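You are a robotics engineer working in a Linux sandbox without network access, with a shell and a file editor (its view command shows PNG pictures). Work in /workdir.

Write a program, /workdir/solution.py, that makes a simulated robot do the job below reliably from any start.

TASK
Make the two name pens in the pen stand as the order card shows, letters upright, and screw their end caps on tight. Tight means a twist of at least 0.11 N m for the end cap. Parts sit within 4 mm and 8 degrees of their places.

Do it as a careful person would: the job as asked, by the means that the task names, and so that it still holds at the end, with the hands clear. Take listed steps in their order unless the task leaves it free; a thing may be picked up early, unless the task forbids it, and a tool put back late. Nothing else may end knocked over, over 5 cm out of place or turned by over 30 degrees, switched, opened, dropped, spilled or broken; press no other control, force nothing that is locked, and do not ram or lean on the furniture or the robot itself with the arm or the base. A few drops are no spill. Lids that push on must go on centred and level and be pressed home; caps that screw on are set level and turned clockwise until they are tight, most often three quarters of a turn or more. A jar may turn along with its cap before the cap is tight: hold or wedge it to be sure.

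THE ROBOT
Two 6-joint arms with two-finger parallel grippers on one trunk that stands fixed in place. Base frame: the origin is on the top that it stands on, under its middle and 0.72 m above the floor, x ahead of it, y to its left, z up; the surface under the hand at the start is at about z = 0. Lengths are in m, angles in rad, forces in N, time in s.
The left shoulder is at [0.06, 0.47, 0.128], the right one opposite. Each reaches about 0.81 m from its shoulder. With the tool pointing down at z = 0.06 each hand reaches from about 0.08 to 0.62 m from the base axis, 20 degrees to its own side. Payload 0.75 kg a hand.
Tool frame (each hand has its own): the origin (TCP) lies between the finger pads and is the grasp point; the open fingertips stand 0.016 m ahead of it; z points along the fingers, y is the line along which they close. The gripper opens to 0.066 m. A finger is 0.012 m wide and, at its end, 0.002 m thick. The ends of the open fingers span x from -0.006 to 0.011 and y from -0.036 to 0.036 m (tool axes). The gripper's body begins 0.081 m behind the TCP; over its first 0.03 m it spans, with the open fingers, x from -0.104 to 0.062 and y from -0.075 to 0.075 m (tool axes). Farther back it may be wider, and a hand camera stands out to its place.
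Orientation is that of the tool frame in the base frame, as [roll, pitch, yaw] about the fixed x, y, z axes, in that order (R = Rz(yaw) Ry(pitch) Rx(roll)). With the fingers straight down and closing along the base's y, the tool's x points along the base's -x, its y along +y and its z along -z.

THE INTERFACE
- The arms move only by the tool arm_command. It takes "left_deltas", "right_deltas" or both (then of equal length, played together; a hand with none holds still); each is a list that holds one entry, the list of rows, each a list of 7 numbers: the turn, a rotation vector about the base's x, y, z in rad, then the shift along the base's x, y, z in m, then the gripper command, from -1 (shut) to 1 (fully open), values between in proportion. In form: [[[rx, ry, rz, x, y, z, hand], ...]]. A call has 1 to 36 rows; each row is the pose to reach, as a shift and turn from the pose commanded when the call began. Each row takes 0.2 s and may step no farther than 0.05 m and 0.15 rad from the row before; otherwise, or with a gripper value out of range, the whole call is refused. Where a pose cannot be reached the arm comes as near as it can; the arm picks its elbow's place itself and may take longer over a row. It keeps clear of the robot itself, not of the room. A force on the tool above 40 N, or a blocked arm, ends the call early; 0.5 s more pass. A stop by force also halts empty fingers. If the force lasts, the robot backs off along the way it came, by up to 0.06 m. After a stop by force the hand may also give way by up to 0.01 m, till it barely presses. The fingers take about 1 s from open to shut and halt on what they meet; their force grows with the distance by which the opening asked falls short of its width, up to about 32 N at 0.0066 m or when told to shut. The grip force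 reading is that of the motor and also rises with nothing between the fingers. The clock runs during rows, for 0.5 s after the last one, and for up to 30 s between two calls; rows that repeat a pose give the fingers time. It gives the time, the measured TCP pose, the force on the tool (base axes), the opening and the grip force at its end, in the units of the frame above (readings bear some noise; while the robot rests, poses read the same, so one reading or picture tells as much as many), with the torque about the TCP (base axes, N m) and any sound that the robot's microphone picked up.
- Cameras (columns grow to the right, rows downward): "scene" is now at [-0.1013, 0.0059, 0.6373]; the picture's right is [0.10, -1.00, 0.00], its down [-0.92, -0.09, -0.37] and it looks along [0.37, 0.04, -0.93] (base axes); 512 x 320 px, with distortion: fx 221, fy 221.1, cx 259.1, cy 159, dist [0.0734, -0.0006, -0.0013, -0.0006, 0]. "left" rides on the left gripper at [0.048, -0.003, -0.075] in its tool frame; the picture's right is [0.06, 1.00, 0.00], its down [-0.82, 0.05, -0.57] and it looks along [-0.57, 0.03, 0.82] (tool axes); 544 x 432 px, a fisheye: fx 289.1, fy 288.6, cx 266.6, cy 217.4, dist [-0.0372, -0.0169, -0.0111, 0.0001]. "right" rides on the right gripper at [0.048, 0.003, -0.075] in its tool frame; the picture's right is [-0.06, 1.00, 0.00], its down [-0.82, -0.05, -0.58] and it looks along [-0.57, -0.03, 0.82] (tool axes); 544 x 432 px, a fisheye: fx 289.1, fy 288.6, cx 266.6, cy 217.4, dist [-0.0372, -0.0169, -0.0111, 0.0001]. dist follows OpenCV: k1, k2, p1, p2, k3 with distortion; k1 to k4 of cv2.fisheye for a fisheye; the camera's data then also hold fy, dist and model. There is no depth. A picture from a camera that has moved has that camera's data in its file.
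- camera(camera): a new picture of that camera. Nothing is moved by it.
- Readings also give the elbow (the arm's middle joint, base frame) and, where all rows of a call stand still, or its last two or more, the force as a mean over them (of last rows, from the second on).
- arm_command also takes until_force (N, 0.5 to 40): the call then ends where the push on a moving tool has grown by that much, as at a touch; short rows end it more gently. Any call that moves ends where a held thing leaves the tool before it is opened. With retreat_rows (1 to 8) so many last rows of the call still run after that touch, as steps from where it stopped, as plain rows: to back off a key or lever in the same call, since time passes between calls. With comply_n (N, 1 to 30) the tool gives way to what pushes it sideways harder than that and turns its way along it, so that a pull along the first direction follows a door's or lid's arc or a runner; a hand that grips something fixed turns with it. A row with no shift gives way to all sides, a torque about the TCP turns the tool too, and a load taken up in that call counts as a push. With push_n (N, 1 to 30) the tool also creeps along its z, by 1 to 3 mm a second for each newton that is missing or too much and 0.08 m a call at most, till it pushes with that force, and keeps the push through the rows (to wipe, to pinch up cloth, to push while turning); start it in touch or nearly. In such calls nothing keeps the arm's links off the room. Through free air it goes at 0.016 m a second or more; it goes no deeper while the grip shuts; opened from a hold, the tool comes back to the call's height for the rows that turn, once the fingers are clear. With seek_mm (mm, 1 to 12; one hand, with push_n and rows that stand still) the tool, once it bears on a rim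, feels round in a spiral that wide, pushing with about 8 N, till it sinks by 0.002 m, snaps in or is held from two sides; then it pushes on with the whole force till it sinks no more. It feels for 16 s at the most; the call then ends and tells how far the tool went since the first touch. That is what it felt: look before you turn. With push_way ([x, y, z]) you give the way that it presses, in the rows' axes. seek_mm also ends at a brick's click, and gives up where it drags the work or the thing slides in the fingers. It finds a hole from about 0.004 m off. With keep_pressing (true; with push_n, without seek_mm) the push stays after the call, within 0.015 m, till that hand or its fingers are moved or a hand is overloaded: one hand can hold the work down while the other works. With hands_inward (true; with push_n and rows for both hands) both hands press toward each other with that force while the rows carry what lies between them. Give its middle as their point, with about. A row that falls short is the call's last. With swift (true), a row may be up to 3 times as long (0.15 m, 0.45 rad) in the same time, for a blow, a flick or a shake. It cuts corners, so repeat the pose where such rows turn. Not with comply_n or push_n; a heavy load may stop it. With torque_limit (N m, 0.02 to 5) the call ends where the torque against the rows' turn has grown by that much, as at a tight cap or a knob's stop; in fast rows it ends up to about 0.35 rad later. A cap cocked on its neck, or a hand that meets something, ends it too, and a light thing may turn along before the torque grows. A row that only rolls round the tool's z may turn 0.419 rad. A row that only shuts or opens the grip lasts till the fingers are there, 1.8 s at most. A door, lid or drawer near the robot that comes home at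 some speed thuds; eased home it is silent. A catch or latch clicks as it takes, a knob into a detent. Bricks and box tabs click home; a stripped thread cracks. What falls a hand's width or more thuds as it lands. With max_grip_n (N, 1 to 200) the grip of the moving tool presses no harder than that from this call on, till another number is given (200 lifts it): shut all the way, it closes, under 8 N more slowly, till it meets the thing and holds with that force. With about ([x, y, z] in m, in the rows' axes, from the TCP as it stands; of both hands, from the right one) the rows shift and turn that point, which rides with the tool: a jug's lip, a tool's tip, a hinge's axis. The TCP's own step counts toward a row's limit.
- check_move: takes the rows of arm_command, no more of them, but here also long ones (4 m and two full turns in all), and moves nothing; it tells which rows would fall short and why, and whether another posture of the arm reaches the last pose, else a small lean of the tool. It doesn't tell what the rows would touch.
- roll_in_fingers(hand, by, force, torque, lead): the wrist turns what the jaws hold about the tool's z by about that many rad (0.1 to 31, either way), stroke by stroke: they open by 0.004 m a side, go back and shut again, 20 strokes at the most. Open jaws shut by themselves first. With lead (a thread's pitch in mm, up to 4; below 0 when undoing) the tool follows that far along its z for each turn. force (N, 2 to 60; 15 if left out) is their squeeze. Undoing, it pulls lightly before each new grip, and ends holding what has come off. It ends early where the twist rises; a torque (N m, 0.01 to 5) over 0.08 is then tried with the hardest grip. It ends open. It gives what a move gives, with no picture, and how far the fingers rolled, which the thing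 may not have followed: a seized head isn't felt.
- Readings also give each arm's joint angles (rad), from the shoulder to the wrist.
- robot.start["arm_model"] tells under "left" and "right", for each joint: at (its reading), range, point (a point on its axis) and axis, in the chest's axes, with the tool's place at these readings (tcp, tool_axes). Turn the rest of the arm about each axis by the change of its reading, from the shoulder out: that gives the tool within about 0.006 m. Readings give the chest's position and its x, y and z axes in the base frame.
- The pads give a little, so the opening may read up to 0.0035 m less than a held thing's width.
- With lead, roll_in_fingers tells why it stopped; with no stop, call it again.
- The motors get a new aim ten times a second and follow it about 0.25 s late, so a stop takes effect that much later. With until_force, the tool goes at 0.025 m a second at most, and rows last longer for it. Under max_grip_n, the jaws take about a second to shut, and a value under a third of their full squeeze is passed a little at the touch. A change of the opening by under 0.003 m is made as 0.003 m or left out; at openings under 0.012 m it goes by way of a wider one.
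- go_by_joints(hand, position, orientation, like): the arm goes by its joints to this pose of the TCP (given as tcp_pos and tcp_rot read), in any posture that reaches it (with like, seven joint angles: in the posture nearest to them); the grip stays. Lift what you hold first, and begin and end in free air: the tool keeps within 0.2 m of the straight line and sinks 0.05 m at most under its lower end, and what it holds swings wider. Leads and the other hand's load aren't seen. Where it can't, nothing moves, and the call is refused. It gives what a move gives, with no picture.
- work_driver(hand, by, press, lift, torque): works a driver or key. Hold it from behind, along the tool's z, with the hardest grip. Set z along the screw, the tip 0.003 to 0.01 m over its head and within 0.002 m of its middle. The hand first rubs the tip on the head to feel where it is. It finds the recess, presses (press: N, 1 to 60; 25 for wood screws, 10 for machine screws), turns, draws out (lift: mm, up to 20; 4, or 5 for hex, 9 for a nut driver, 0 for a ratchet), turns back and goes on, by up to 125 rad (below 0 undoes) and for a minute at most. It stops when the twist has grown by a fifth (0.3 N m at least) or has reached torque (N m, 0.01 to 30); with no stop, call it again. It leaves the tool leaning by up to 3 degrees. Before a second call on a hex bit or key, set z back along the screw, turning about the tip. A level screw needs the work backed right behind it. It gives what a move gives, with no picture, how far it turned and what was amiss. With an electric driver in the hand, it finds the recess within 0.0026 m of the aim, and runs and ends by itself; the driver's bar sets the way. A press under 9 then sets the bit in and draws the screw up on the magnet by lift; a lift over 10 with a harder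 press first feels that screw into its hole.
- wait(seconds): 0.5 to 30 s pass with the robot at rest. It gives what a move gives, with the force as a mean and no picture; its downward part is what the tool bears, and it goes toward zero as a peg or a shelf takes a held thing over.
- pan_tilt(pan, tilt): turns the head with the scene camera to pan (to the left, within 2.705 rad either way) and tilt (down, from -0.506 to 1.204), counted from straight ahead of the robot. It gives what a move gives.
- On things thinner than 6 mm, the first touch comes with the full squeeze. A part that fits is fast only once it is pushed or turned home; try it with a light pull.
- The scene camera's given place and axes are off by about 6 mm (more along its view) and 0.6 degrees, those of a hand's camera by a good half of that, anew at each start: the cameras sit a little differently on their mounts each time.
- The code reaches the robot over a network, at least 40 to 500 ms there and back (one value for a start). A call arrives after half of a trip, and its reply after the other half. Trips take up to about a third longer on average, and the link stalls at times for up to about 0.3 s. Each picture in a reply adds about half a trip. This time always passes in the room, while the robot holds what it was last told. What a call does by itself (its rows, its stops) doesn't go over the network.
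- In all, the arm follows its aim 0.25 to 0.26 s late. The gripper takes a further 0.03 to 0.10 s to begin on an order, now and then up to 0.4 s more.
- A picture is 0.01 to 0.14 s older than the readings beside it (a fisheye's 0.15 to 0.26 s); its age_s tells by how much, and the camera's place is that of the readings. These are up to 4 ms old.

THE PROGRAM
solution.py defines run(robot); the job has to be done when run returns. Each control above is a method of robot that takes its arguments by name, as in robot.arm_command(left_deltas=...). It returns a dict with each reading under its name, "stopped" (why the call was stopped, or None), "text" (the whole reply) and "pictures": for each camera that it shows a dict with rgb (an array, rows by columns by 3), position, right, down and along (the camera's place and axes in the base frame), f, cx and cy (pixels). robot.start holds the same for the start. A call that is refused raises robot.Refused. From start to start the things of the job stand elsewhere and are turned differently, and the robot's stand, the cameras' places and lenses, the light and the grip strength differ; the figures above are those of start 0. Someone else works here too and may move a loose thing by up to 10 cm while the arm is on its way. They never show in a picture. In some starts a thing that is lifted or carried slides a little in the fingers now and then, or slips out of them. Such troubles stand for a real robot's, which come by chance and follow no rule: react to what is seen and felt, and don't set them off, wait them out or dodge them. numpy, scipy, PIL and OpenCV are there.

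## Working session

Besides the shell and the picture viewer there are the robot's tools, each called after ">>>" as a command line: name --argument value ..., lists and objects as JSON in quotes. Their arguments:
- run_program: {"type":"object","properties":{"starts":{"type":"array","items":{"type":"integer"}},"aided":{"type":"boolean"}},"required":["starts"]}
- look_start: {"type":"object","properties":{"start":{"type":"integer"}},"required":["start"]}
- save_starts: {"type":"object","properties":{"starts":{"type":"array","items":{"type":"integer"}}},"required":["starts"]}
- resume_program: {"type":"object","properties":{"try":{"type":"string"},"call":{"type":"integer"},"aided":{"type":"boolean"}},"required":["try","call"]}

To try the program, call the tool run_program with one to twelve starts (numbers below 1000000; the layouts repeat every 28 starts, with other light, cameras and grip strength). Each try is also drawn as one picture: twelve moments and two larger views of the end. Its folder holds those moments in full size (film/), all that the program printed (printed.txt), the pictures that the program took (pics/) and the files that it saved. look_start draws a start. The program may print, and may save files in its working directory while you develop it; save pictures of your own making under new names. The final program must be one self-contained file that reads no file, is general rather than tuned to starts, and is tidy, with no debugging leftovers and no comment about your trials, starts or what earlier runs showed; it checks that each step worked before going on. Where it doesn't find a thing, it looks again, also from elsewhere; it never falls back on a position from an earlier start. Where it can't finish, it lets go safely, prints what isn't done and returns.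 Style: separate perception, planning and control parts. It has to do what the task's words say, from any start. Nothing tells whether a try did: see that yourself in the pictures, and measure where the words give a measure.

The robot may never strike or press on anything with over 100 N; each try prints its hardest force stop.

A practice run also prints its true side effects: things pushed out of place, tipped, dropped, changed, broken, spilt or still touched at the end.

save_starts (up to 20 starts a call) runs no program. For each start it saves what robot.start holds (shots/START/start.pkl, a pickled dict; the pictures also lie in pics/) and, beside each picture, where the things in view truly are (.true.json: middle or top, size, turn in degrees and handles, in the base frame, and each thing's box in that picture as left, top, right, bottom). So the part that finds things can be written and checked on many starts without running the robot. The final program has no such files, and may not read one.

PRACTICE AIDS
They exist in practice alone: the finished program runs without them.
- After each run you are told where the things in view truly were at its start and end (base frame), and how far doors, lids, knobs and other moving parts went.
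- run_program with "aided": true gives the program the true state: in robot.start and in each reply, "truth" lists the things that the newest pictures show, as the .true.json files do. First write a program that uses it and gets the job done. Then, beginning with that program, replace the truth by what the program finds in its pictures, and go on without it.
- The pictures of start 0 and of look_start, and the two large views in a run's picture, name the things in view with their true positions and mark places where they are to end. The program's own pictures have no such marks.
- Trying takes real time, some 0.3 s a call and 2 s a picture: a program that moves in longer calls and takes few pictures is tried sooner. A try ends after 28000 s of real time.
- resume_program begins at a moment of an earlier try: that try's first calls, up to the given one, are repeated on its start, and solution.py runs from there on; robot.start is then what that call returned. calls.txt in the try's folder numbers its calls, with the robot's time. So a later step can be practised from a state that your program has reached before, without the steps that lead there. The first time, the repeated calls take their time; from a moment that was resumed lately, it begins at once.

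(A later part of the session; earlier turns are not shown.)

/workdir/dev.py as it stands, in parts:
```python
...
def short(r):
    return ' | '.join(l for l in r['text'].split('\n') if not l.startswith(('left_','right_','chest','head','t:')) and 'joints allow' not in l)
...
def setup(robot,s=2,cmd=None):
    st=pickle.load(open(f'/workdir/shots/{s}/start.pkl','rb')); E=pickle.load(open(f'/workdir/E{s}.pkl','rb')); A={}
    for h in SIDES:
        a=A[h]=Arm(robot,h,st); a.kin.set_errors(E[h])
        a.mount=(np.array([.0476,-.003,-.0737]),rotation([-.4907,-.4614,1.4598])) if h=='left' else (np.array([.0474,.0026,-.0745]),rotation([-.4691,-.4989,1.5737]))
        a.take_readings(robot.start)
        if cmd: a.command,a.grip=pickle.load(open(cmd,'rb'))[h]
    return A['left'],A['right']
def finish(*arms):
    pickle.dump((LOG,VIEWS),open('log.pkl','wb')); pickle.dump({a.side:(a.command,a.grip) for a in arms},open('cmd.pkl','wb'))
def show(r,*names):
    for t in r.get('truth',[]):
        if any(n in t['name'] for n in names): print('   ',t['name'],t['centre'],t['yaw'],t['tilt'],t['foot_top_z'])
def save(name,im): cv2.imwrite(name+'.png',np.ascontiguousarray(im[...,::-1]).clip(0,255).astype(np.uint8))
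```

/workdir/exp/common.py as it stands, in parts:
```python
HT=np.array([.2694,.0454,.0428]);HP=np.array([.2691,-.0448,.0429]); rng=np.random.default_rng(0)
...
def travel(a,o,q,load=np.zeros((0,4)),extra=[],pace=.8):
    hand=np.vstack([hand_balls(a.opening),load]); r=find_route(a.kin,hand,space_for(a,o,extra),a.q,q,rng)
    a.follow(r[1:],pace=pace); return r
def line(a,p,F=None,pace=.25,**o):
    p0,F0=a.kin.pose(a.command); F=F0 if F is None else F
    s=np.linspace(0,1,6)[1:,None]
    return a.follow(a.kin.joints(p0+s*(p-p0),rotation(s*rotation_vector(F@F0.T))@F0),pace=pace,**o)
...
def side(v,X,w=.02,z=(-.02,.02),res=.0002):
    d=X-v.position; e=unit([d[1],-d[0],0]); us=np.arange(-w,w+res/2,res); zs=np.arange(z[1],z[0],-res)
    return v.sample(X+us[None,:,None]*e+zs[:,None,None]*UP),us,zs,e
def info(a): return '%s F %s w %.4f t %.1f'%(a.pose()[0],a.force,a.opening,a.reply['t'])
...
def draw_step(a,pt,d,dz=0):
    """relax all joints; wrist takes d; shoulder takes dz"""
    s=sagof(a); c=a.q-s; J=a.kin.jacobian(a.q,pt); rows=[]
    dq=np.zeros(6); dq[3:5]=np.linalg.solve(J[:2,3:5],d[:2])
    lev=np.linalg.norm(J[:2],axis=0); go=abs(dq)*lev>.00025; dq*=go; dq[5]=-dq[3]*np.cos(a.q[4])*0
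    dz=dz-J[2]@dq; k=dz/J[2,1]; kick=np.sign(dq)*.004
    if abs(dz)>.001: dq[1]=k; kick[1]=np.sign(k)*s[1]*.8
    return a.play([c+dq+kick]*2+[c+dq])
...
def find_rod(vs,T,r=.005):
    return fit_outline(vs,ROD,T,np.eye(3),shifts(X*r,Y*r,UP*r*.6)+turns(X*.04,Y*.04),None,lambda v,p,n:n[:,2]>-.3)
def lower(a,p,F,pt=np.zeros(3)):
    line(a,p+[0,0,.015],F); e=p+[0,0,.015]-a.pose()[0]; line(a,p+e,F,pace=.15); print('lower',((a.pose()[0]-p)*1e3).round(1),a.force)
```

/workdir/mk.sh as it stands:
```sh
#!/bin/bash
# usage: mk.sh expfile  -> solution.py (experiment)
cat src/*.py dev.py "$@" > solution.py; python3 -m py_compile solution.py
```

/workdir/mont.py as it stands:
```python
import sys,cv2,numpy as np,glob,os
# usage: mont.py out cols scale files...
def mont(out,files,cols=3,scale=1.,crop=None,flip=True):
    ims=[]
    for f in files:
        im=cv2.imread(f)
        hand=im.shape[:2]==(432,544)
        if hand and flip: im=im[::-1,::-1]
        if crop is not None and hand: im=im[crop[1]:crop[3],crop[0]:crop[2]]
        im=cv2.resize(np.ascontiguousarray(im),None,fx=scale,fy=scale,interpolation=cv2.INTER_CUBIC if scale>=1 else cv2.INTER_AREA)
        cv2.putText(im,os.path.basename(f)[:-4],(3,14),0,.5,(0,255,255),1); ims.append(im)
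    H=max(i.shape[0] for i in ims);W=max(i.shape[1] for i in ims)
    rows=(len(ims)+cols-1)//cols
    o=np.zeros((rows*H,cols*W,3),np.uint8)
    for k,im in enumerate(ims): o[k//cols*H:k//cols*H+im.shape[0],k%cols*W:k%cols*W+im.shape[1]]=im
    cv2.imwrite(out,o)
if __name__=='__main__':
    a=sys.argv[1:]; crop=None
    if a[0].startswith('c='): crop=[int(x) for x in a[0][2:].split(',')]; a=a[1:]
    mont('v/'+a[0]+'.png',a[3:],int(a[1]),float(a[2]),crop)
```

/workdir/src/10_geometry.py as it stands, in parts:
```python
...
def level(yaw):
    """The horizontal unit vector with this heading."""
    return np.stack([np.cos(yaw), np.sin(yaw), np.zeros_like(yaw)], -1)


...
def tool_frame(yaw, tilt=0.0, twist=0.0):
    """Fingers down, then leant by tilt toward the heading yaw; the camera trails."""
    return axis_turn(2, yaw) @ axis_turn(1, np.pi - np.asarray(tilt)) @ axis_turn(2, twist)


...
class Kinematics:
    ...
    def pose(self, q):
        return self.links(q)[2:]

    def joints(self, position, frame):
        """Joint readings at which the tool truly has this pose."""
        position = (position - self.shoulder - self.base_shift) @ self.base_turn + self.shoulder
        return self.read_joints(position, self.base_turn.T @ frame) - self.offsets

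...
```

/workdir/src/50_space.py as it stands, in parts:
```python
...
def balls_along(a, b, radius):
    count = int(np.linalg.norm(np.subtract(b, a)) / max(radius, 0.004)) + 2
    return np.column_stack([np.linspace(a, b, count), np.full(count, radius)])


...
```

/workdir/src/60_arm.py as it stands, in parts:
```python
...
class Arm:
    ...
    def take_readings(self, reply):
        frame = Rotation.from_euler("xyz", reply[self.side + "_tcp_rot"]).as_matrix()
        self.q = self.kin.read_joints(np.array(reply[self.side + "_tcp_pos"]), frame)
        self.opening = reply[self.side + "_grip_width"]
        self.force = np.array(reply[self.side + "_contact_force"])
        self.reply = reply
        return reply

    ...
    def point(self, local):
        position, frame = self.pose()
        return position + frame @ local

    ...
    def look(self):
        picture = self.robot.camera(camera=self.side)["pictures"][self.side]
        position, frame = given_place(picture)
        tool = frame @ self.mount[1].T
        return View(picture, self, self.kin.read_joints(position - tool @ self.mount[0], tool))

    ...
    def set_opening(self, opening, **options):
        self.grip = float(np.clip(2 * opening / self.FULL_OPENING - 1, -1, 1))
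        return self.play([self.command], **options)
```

>>> resume_program --try "022_start2" --call 82

```text
start 2: the program ran to its end; ended at 241 s after 205 calls; force stops 0; side effects: bead is still touched; picture: runs/023_start2/film.png
truly, at the start (base frame, m): teal pen middle [0.302, -0.265, 0.006], turned 180.0 degrees; letter bead middle [0.365, 0.041, 0.008], turned 6.0 degrees; letter bead middle [0.287, 0.193, 0.008], turned -123.0 degrees; letter bead middle [0.274, 0.147, 0.008], turned -139.0 degrees; letter bead middle [0.163, 0.142, 0.008], turned 24.0 degrees; letter bead middle [0.362, 0.081, 0.008], turned 112.0 degrees; letter bead middle [0.38, -0.049, 0.008], turned -133.0 degrees; pink round bead middle [0.123, -0.031, 0.007], turned 83.0 degrees; purple pen middle [0.376, -0.255, 0.006], turned -179.0 degrees; yellow round bead middle [0.435, 0.027, 0.011], turned 15.0 degrees; letter bead middle [0.336, 0.289, 0.008], turned 173.0 degrees; letter bead middle [0.108, 0.288, 0.008], turned -69.0 degrees; letter bead middle [0.405, 0.157, 0.008], turned 41.0 degrees; letter bead middle [0.275, -0.134, 0.008], turned -150.0 degrees; yellow round bead middle [0.448, -0.118, 0.011], turned 35.0 degrees; end cap middle [0.105, -0.269, 0.007], turned 154.0 degrees
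truly, at the end (base frame, m): teal pen middle [0.27, 0.046, 0.099], turned -171.0 degrees; letter bead middle [0.365, 0.041, 0.008], turned 6.0 degrees; letter bead middle [0.287, 0.193, 0.008], turned -123.0 degrees; letter bead middle [0.274, 0.147, 0.008], turned -139.0 degrees; letter bead middle [0.163, 0.142, 0.008], turned 24.0 degrees; letter bead middle [0.362, 0.081, 0.008], turned 112.0 degrees; letter bead middle [0.38, -0.049, 0.008], turned -133.0 degrees; pink round bead middle [0.123, -0.031, 0.007], turned 83.0 degrees; purple pen middle [0.376, -0.255, 0.006], turned -179.0 degrees; yellow round bead middle [0.435, 0.027, 0.011], turned 15.0 degrees; letter bead middle [0.269, 0.047, 0.195], turned 89.0 degrees; letter bead middle [0.108, 0.288, 0.008], turned -69.0 degrees; letter bead middle [0.405, 0.157, 0.008], turned 41.0 degrees; letter bead middle [0.275, -0.134, 0.008], turned -150.0 degrees; yellow round bead middle [0.448, -0.118, 0.011], turned 35.0 degrees; end cap middle [0.105, -0.269, 0.007], turned 154.0 degrees
0 2 tip [ -1.6   3.9 149.6] before [0.3 0.1 9.5] after [0.5 0.  1.1] [ 0.4 -0.8  0.8]
1 7 tip [ -0.7   4.7 149.9] before [ 1.4 -0.2  9.3] after [ 2.1 -2.   6.9] [-1.7  2.8  3.1]
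2 7 tip [ -2.    4.3 148.7] before [-0.9 -0.   9.2] after [ 0.2 -1.2  0.2] [-1.2  1.8 -0.4]
3 7 tip [ -1.2   4.6 149.5] before [0.6 0.9 9.8] after [ 0.8  0.4 -0.6] [ 0.7 -1.5 -0.7]
4 7 tip [ -3.2  -0.7 148.6] before [-0.1 -0.7  9. ] after [ 0.4 -1.3  0.6] [-0.4  0.2  0. ]
5 5 tip [ -2.8  -1.  148.2] before [ 1.5  0.1 11.2] after [ 2.4 -1.7  8.5] [-1.4 -0.2  2. ]
6 7 tip [ -1.8  -1.  147.4] before [-1.2 -0.3 10.4] after [-0.8 -1.2  3.2] [-0.2  1.9 -0.9]
7 6 tip [ -2.2  -1.2 148.3] before [-0.3  1.7 10. ] after [1.1 0.2 0.1] [-0.5 -0.3 -0.7]
8 1 tip [ -2.   -1.1 148.4] before [-0.1 -1.3 10.4] after [ 0.9 -2.6  0.8] [ 2.  -3.   1.9]
9 2 tip [ -1.4  -0.6 148.6] before [ 2.3 -0.1  9.8] after [ 3.2 -1.5  8.2] [-4.2  4.2  2.1]
10 7 tip [ -2.7  -0.3 149.2] before [0.2 1.3 9. ] after [-0.8  0.4  1.3] [-1.3  2.2 -0.5]
11 7 tip [ -1.5  -0.6 148.5] before [-2.  -0.4  9.3] after [-1.4 -1.2 -0.9] [-2.7  4.1 -3.1]
12 4 tip [ -1.9  -0.9 148.8] before [ 0.3 -1.8 10.8] after [ 1.1 -3.5  7.8] [-0.2  0.1  5.1]
13 2 tip [ -1.6  -0.1 147.8] before [ 3.  -0.1  9.3] after [ 3.6 -1.2  9. ] [-3.1  4.1  3.2]
14 7 tip [ -3.   -0.7 148.9] before [-0.1  3.6  8.4] after [0.1 2.6 1.2] [-1.4  3.  -1.5]
```

View /workdir/runs/023_start2/m.png

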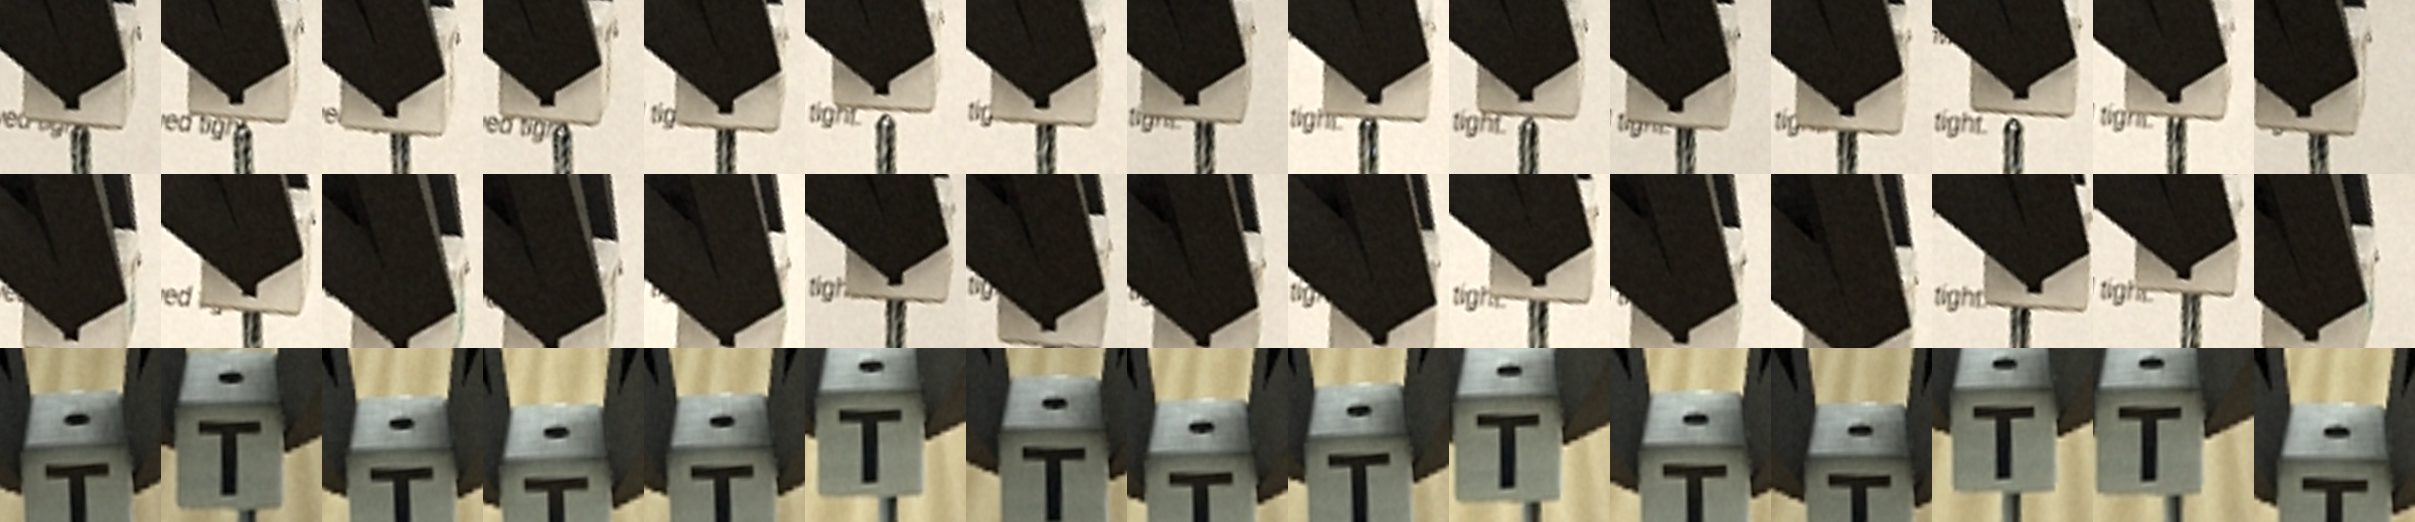

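```bash
cd /workdir && cat > exp/c1.py <<'E'
def run(robot):
    L,R=setup(robot,2,'/workdir/runs/021_start2/cmd.pkl')
    T=HT+[0,0,.15]; rod=find_rod([L.look(),R.look()],T); print(rod.position,rod.frame[:,2],rod.score); T=rod.position
    pen=[balls_along(HT,T,.01)]
    travel(L,R,L.kin.joints(np.array([.25,.35,.2]),tool_frame(-.5)),extra=pen)
    tip=np.array([.0015,0,.0115]); ims=[]
    def pick(a,o,c,yaw):
        F=tool_frame(yaw); p=c+[0,0,.002]-F@tip
        a.grip=0.; travel(a,o,a.kin.joints(p+[0,0,.05],F),extra=pen); ims.append(side(a.look(),c,.015,(-.015,.015),.00012)[0]); lower(a,p,F); ims.append(side(a.look(),c,.015,(-.015,.015),.00012)[0]); a.set_opening(0); print(info(a))
        P,Fr=a.pose(); mid=Fr.T@(c-P); mid[1]=0; print(mid); ims.append(side(a.look(),c,.015,(-.015,.015),.00012)[0]); line(a,p+[0,0,.05]); return mid
    mid=pick(R,L,np.array([.173,-.311,.007]),1.)
    c=np.array([.17,.03,.007]); F=tool_frame(1.2); p=c-F@mid; travel(R,L,R.kin.joints(p+[0,0,.05],F),extra=pen); lower(R,p,F); c=R.point(mid); c[2]=.007; R.set_opening(.03); line(R,p+[0,0,.05])
    # holder
    G=HT+[0,0,.02]; F=tool_frame(.6,1.1); ph=G-F@[.003,0,.010]; R.set_opening(.04); travel(R,L,R.kin.joints(ph+[0,-.15,.15],F),extra=pen)
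    mid=pick(L,R,c,-1.2)
    F=tool_frame(-1.2); travel(L,R,L.kin.joints(T+[0,0,.06]-F@mid,F),extra=pen); line(L,T+[0,0,.027]-F@mid)
    travel(R,L,R.kin.joints(ph-.05*level(np.array(.6)),tool_frame(.6,1.1)),extra=pen)
    ims.append(side(L.look(),T+[0,0,.012],.015,(-.015,.015),.00012)[0]); print(info(L),L.q); R.look()
    save('m',np.hstack(ims)); pickle.dump((T,mid,ph),open('b.pkl','wb')); finish(L,R)
E
./mk.sh exp/common.py exp/c1.py
```

```text
(no output)
```

>>> resume_program --try "021_start2" --call 70

```text
start 2: the program ran to its end; ended at 108 s after 31 calls; force stops 0; side effects: none; picture: runs/024_start2/film.png
truly, at the start (base frame, m): teal pen middle [0.302, -0.265, 0.006], turned 180.0 degrees; letter bead middle [0.365, 0.041, 0.008], turned 6.0 degrees; letter bead middle [0.287, 0.193, 0.008], turned -123.0 degrees; letter bead middle [0.274, 0.147, 0.008], turned -139.0 degrees; letter bead middle [0.163, 0.142, 0.008], turned 24.0 degrees; letter bead middle [0.362, 0.081, 0.008], turned 112.0 degrees; letter bead middle [0.38, -0.049, 0.008], turned -133.0 degrees; pink round bead middle [0.123, -0.031, 0.007], turned 83.0 degrees; purple pen middle [0.376, -0.255, 0.006], turned -179.0 degrees; yellow round bead middle [0.435, 0.027, 0.011], turned 15.0 degrees; letter bead middle [0.336, 0.289, 0.008], turned 173.0 degrees; letter bead middle [0.108, 0.288, 0.008], turned -69.0 degrees; letter bead middle [0.405, 0.157, 0.008], turned 41.0 degrees; letter bead middle [0.275, -0.134, 0.008], turned -150.0 degrees; yellow round bead middle [0.448, -0.118, 0.011], turned 35.0 degrees; end cap middle [0.105, -0.269, 0.007], turned 154.0 degrees
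truly, at the end (base frame, m): teal pen middle [0.27, 0.047, 0.099], turned -172.0 degrees; letter bead middle [0.365, 0.041, 0.008], turned 6.0 degrees; letter bead middle [0.287, 0.193, 0.008], turned -123.0 degrees; letter bead middle [0.274, 0.147, 0.008], turned -139.0 degrees; letter bead middle [0.163, 0.142, 0.008], turned 24.0 degrees; letter bead middle [0.362, 0.081, 0.008], turned 112.0 degrees; letter bead middle [0.38, -0.049, 0.008], turned -133.0 degrees; pink round bead middle [0.123, -0.031, 0.007], turned 83.0 degrees; purple pen middle [0.376, -0.255, 0.006], turned -179.0 degrees; yellow round bead middle [0.435, 0.027, 0.011], turned 15.0 degrees; letter bead middle [0.336, 0.289, 0.008], turned 173.0 degrees; letter bead middle [0.108, 0.288, 0.008], turned -69.0 degrees; letter bead middle [0.405, 0.157, 0.008], turned 41.0 degrees; letter bead middle [0.275, -0.134, 0.008], turned -150.0 degrees; yellow round bead middle [0.448, -0.118, 0.011], turned 35.0 degrees; end cap middle [0.105, -0.269, 0.007], turned 154.0 degrees
[0.268  0.0491 0.193 ] [-0.0054  0.0163  0.9999] 0.7038698467408437
lower [ 1.1  1.  -0.6] [0.4 0.4 2.4]
[ 0.1745 -0.3095  0.0189] F [2.7 1.8 5.9] w 0.0129 t 78.4
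[0.002  0.     0.0119]
lower [-0.7 -0.8 -0.8] [-0.5 -5.1  4. ]
lower [-1.   0.6  0.4] [-0.1 -1.3  2.3]
[0.169  0.0282 0.0201] F [ 0.2 -2.7  2. ] w 0.0000 t 99.8
[0.0005 0.     0.0131]
[0.2678 0.0453 0.2165] F [  5.1 -11.2   4.7] w 0.0000 t 105.7 [-1.1183  0.4892  0.9063  0.0312  1.8088  0.1264]
```

View /workdir/runs/024_start2/m.png

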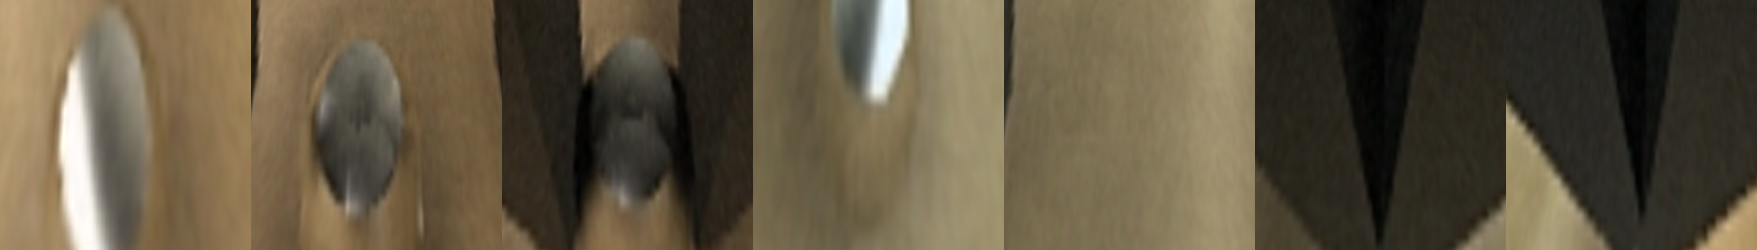

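```bash
cd /workdir && ls runs/024_start2/pics/*.png | tail -9; python3 mont.py c=122,60,422,360 a 6 1 $(ls runs/024_start2/pics/*.png | tail -8 | head -6)
```

```text
runs/024_start2/pics/085_right.png
runs/024_start2/pics/089_right.png
runs/024_start2/pics/092_right.png
runs/024_start2/pics/094_right.png
runs/024_start2/pics/107_left.png
runs/024_start2/pics/111_left.png
runs/024_start2/pics/113_left.png
runs/024_start2/pics/119_left.png
runs/024_start2/pics/120_right.png
```

View /workdir/v/a.png

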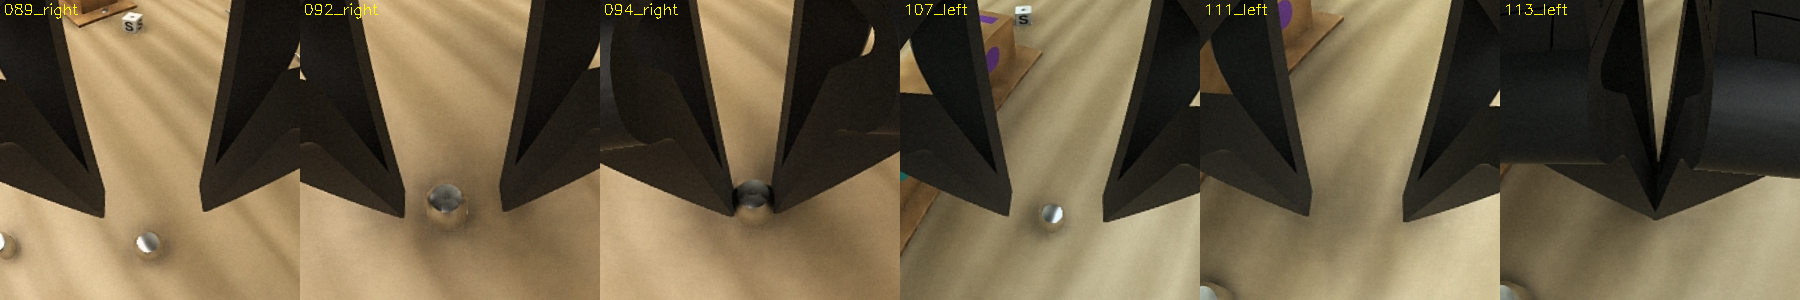

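```bash
cd /workdir && cat > exp/c2.py <<'E'
def run(robot):
    L,R=setup(robot,2,'/workdir/runs/024_start2/cmd.pkl'); T,mid,ph=pickle.load(open('/workdir/runs/024_start2/b.pkl','rb'))
    pen=[balls_along(HT,T,.01)]; tip=np.array([.0015,0,.0115]); ims=[]
    L.grip=0.; travel(L,R,L.kin.joints(np.array([.16,.12,.15]),tool_frame(-1.2)),extra=pen)
    r=robot.camera(camera='left'); show(r,'cap'); r2=robot.camera(camera='scene'); show(r2,'cap')
    c=np.array(max([t for t in r['truth']+r2['truth'] if 'cap' in t['name']],key=lambda t:t['centre'][1])['centre'])
    hold=R.command.copy(); travel(R,L,R.kin.joints(ph+[0,-.25,.15],tool_frame(.6,1.1)),extra=pen)
    def pick(a,o,c,yaw):
        F=tool_frame(yaw); p=c+[0,0,.002]-F@tip
        a.grip=0.; travel(a,o,a.kin.joints(p+[0,0,.05],F),extra=pen); lower(a,p,F);  a.set_opening(0); print(info(a))
        P,Fr=a.pose(); mid=Fr.T@(c-P); mid[1]=0; print(mid); ims.append(side(a.look(),c,.015,(-.015,.015),.00012)[0]); line(a,p+[0,0,.05]); return mid
    mid=pick(L,R,c,-1.2)
    F=tool_frame(-1.2); travel(L,R,L.kin.joints(T+[0,0,.06]-F@mid,F),extra=pen); line(L,T+[0,0,.027]-F@mid)
    travel(R,L,hold,extra=pen)
    ims.append(side(L.look(),T+[0,0,.012],.015,(-.025,.02),.00018)[0]); print(info(L),L.q)
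    save('m',np.hstack([i[:250] for i in ims])); pickle.dump((T,mid,ph),open('b.pkl','wb')); finish(L,R)
E
./mk.sh exp/common.py exp/c2.py;  tail -1 runs/024_start2/calls.txt
```

```text
101 107.6 s camera
```

>>> resume_program --try "024_start2" --call 101 --aided true

```text
start 2: the program ran to its end; ended at 126 s after 14 calls; force stops 0; side effects: bead cap1 is still touched; picture: runs/025_start2/film.png
truly, at the start (base frame, m): teal pen middle [0.302, -0.265, 0.006], turned 180.0 degrees; letter bead middle [0.365, 0.041, 0.008], turned 6.0 degrees; letter bead middle [0.287, 0.193, 0.008], turned -123.0 degrees; letter bead middle [0.274, 0.147, 0.008], turned -139.0 degrees; letter bead middle [0.163, 0.142, 0.008], turned 24.0 degrees; letter bead middle [0.362, 0.081, 0.008], turned 112.0 degrees; letter bead middle [0.38, -0.049, 0.008], turned -133.0 degrees; pink round bead middle [0.123, -0.031, 0.007], turned 83.0 degrees; purple pen middle [0.376, -0.255, 0.006], turned -179.0 degrees; yellow round bead middle [0.435, 0.027, 0.011], turned 15.0 degrees; letter bead middle [0.336, 0.289, 0.008], turned 173.0 degrees; letter bead middle [0.108, 0.288, 0.008], turned -69.0 degrees; letter bead middle [0.405, 0.157, 0.008], turned 41.0 degrees; letter bead middle [0.275, -0.134, 0.008], turned -150.0 degrees; yellow round bead middle [0.448, -0.118, 0.011], turned 35.0 degrees; end cap middle [0.105, -0.269, 0.007], turned 154.0 degrees
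truly, at the end (base frame, m): teal pen middle [0.27, 0.047, 0.099], turned -172.0 degrees; letter bead middle [0.365, 0.041, 0.008], turned 6.0 degrees; letter bead middle [0.287, 0.193, 0.008], turned -123.0 degrees; letter bead middle [0.274, 0.147, 0.008], turned -139.0 degrees; letter bead middle [0.163, 0.142, 0.008], turned 24.0 degrees; letter bead middle [0.362, 0.081, 0.008], turned 112.0 degrees; letter bead middle [0.38, -0.049, 0.008], turned -133.0 degrees; pink round bead middle [0.123, -0.031, 0.007], turned 83.0 degrees; purple pen middle [0.376, -0.255, 0.006], turned -179.0 degrees; yellow round bead middle [0.435, 0.027, 0.011], turned 15.0 degrees; letter bead middle [0.336, 0.289, 0.008], turned 173.0 degrees; letter bead middle [0.108, 0.288, 0.008], turned -69.0 degrees; letter bead middle [0.405, 0.157, 0.008], turned 41.0 degrees; letter bead middle [0.275, -0.134, 0.008], turned -150.0 degrees; yellow round bead middle [0.448, -0.118, 0.011], turned 35.0 degrees; end cap middle [0.105, -0.269, 0.007], turned 154.0 degrees
    end cap [0.105, -0.269, 0.007] 154.0 0 [0.0, 0.014]
    end cap [0.198, 0.086, 0.007] 135.0 0 [0.0, 0.014]
    end cap [0.105, -0.269, 0.007] 154.0 0 [0.0, 0.014]
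    end cap [0.198, 0.086, 0.007] 135.0 0 [0.0, 0.014]
lower [ 0.9 -0.6 -1.8] [ 0.8 -0.6  2.9]
[0.1994 0.084  0.0183] F [ 0.9 -1.6  6.3] w 0.0122 t 117.3
[0.0024 0.     0.0113]
[0.2703 0.0448 0.2149] F [  6.  -11.    3.3] w 0.0122 t 124.0 [-1.1135  0.4976  0.8983  0.0297  1.8106  0.1309]
```

```bash
cd /workdir && python3 mont.py a 3 1 runs/025_start2/m.png $(ls runs/025_start2/pics/*left.png | tail -1); tail -1 runs/025_start2/calls.txt
```

```text
115 126.3 s camera
```

View /workdir/v/a.png

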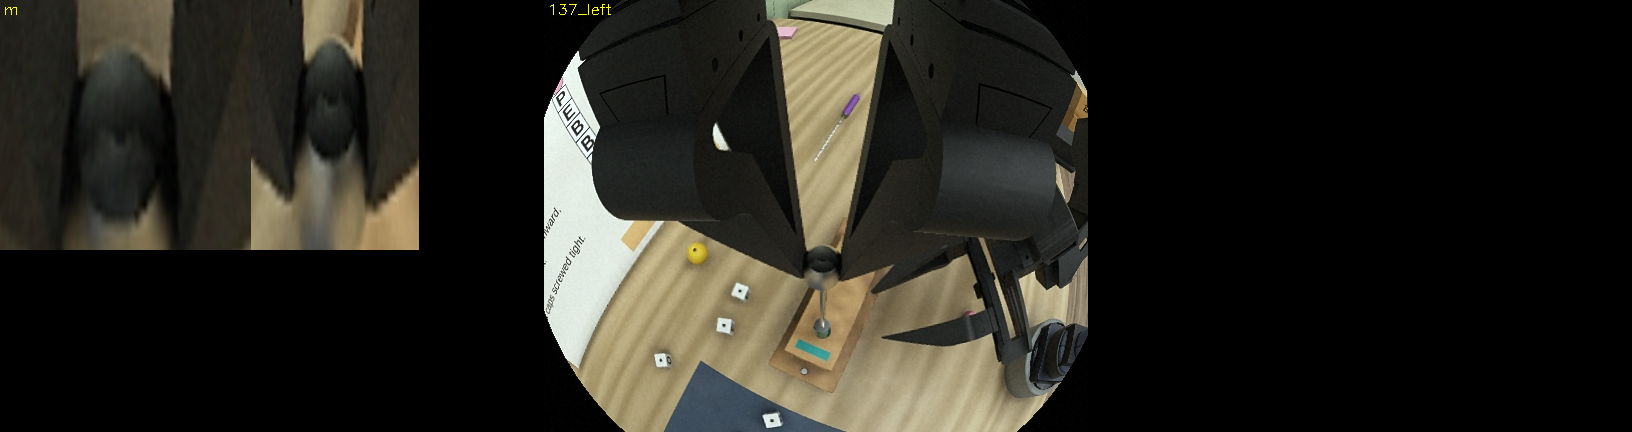

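```bash
cd /workdir && cat > exp/c3.py <<'E'
def run(robot):
    L,R=setup(robot,2,'/workdir/runs/025_start2/cmd.pkl'); T,mid,ph=pickle.load(open('/workdir/runs/025_start2/b.pkl','rb')); T=np.array([.2675,.049,.192])
    ims=[]
    def snap():
        r=robot.camera(camera='right'); show(r,'teal','cap'); 
        v=R.look(); ims.append(np.vstack([side(v,T,.02,(-.02,.025),.0002)[0],side(v,HT,.02,(0,.045),.0002)[0]]))
    goal=T+[0,0,.007+.003]
    for k in range(8):
        e=goal-L.point(mid); print((e*1e3).round(1))
        if np.linalg.norm(e[:2])<.0005 and abs(e[2])<.002: break
        draw_step(L,mid,e,e[2])
    snap()
    for i in range(2): draw_step(L,mid,np.zeros(2),-.007); print('down',((L.point(mid)-T)*1e3).round(1),L.force)
    snap()
    r=L.take_readings(robot.roll_in_fingers(hand='left',by=3.,lead=.5,torque=.15)); print(short(r),((L.point(mid)-T)*1e3).round(1),info(L),L.q)
    snap()
    F=tool_frame(.6,1.1); line(R,ph,F,pace=.2); print(((R.pose()[0]-ph)*1e3).round(1)); R.set_opening(0); print(info(R)); snap()
    for i in range(2):
        r=L.take_readings(robot.roll_in_fingers(hand='left',by=12.,lead=.5,torque=.15)); print(short(r),((L.point(mid)-T)*1e3).round(1),info(L),L.q,r['left_torque']); snap()
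    save('m',np.hstack(ims)); finish(L,R)
E
./mk.sh exp/common.py exp/c3.py
```

```text
(no output)
```

>>> resume_program --try "025_start2" --call 115 --aided true

```text
start 2: the program ran to its end; ended at 261 s after 20 calls; force stops 0; side effects: bead pen0 is still touched; bead cap1 is still touched; picture: runs/026_start2/film.png
truly, at the start (base frame, m): teal pen middle [0.302, -0.265, 0.006], turned 180.0 degrees; letter bead middle [0.365, 0.041, 0.008], turned 6.0 degrees; letter bead middle [0.287, 0.193, 0.008], turned -123.0 degrees; letter bead middle [0.274, 0.147, 0.008], turned -139.0 degrees; letter bead middle [0.163, 0.142, 0.008], turned 24.0 degrees; letter bead middle [0.362, 0.081, 0.008], turned 112.0 degrees; letter bead middle [0.38, -0.049, 0.008], turned -133.0 degrees; pink round bead middle [0.123, -0.031, 0.007], turned 83.0 degrees; purple pen middle [0.376, -0.255, 0.006], turned -179.0 degrees; yellow round bead middle [0.435, 0.027, 0.011], turned 15.0 degrees; letter bead middle [0.336, 0.289, 0.008], turned 173.0 degrees; letter bead middle [0.108, 0.288, 0.008], turned -69.0 degrees; letter bead middle [0.405, 0.157, 0.008], turned 41.0 degrees; letter bead middle [0.275, -0.134, 0.008], turned -150.0 degrees; yellow round bead middle [0.448, -0.118, 0.011], turned 35.0 degrees; end cap middle [0.105, -0.269, 0.007], turned 154.0 degrees
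truly, at the end (base frame, m): teal pen middle [0.272, 0.046, 0.099], turned 153.0 degrees; letter bead middle [0.365, 0.041, 0.008], turned 6.0 degrees; letter bead middle [0.287, 0.193, 0.008], turned -123.0 degrees; letter bead middle [0.274, 0.147, 0.008], turned -139.0 degrees; letter bead middle [0.163, 0.142, 0.008], turned 24.0 degrees; letter bead middle [0.362, 0.081, 0.008], turned 112.0 degrees; letter bead middle [0.38, -0.049, 0.008], turned -133.0 degrees; pink round bead middle [0.123, -0.031, 0.007], turned 83.0 degrees; purple pen middle [0.376, -0.255, 0.006], turned -179.0 degrees; yellow round bead middle [0.435, 0.027, 0.011], turned 15.0 degrees; letter bead middle [0.336, 0.289, 0.008], turned 173.0 degrees; letter bead middle [0.108, 0.288, 0.008], turned -69.0 degrees; letter bead middle [0.405, 0.157, 0.008], turned 41.0 degrees; letter bead middle [0.275, -0.134, 0.008], turned -150.0 degrees; yellow round bead middle [0.448, -0.118, 0.011], turned 35.0 degrees; end cap middle [0.105, -0.269, 0.007], turned 154.0 degrees
[-1.8  1.3 -2. ]
[-0.1 -0.3 -0.8]
    teal pen [0.27, 0.047, 0.099] -172.0 1 [0.004, 0.194]
    end cap [0.105, -0.269, 0.007] 154.0 0 [0.0, 0.014]
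down [1.1 0.3 7.4] [0.  0.3 0.2]
down [ 1.5 -0.1  7.2] [-0.9  1.5  4.2]
    teal pen [0.271, 0.047, 0.099] -171.0 1 [0.004, 0.194]
    end cap [0.105, -0.269, 0.007] 154.0 0 [0.0, 0.014]
fingers rolled: 3.002 | strokes: 3 [ 2.7 -2.4 10. ] [0.2692 0.0439 0.2132] F [ 1.9 -3.3  2.3] w 0.0407 t 152.6 [-1.1197  0.5201  0.8671  0.0377  1.8419  1.0263]
    teal pen [0.272, 0.043, 0.099] 165.0 2 [0.004, 0.194]
    end cap [0.105, -0.269, 0.007] 154.0 0 [0.0, 0.014]
[-3.6 -4.4 -8.8]
[0.2602 0.0388 0.0616] F [-0.2 -4.1  0.9] w 0.0100 t 155.9
    teal pen [0.271, 0.046, 0.099] 153.0 1 [0.004, 0.194]
    end cap [0.105, -0.269, 0.007] 154.0 0 [0.0, 0.014]
fingers rolled: 1.623 | strokes: 5 | stopped: the arm has no room for the strokes [ 4.6 -3.4  9.7] [0.2709 0.0468 0.2131] F [ 3.5 -4.4  3.1] w 0.0126 t 193.8 [-1.1218  0.5209  0.8666  0.0575  1.8515  3.059 ] [0.0, -0.1, 0.0]
    teal pen [0.272, 0.046, 0.099] 153.0 1 [0.004, 0.194]
    end cap [0.105, -0.269, 0.007] 154.0 0 [0.0, 0.014]
fingers rolled: 1.763 | strokes: 4 | stopped: the arm has no room for the strokes [ 5.2 -2.1 11. ] [0.2707 0.0472 0.2144] F [-1.1  2.4  0.7] w 0.0122 t 261.2 [-1.1203  0.5229  0.8592  0.0537  1.86    2.5537] [0.06, 0.05, -0.03]
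    teal pen [0.272, 0.046, 0.099] 153.0 1 [0.004, 0.194]
    end cap [0.105, -0.269, 0.007] 154.0 0 [0.0, 0.014]
```

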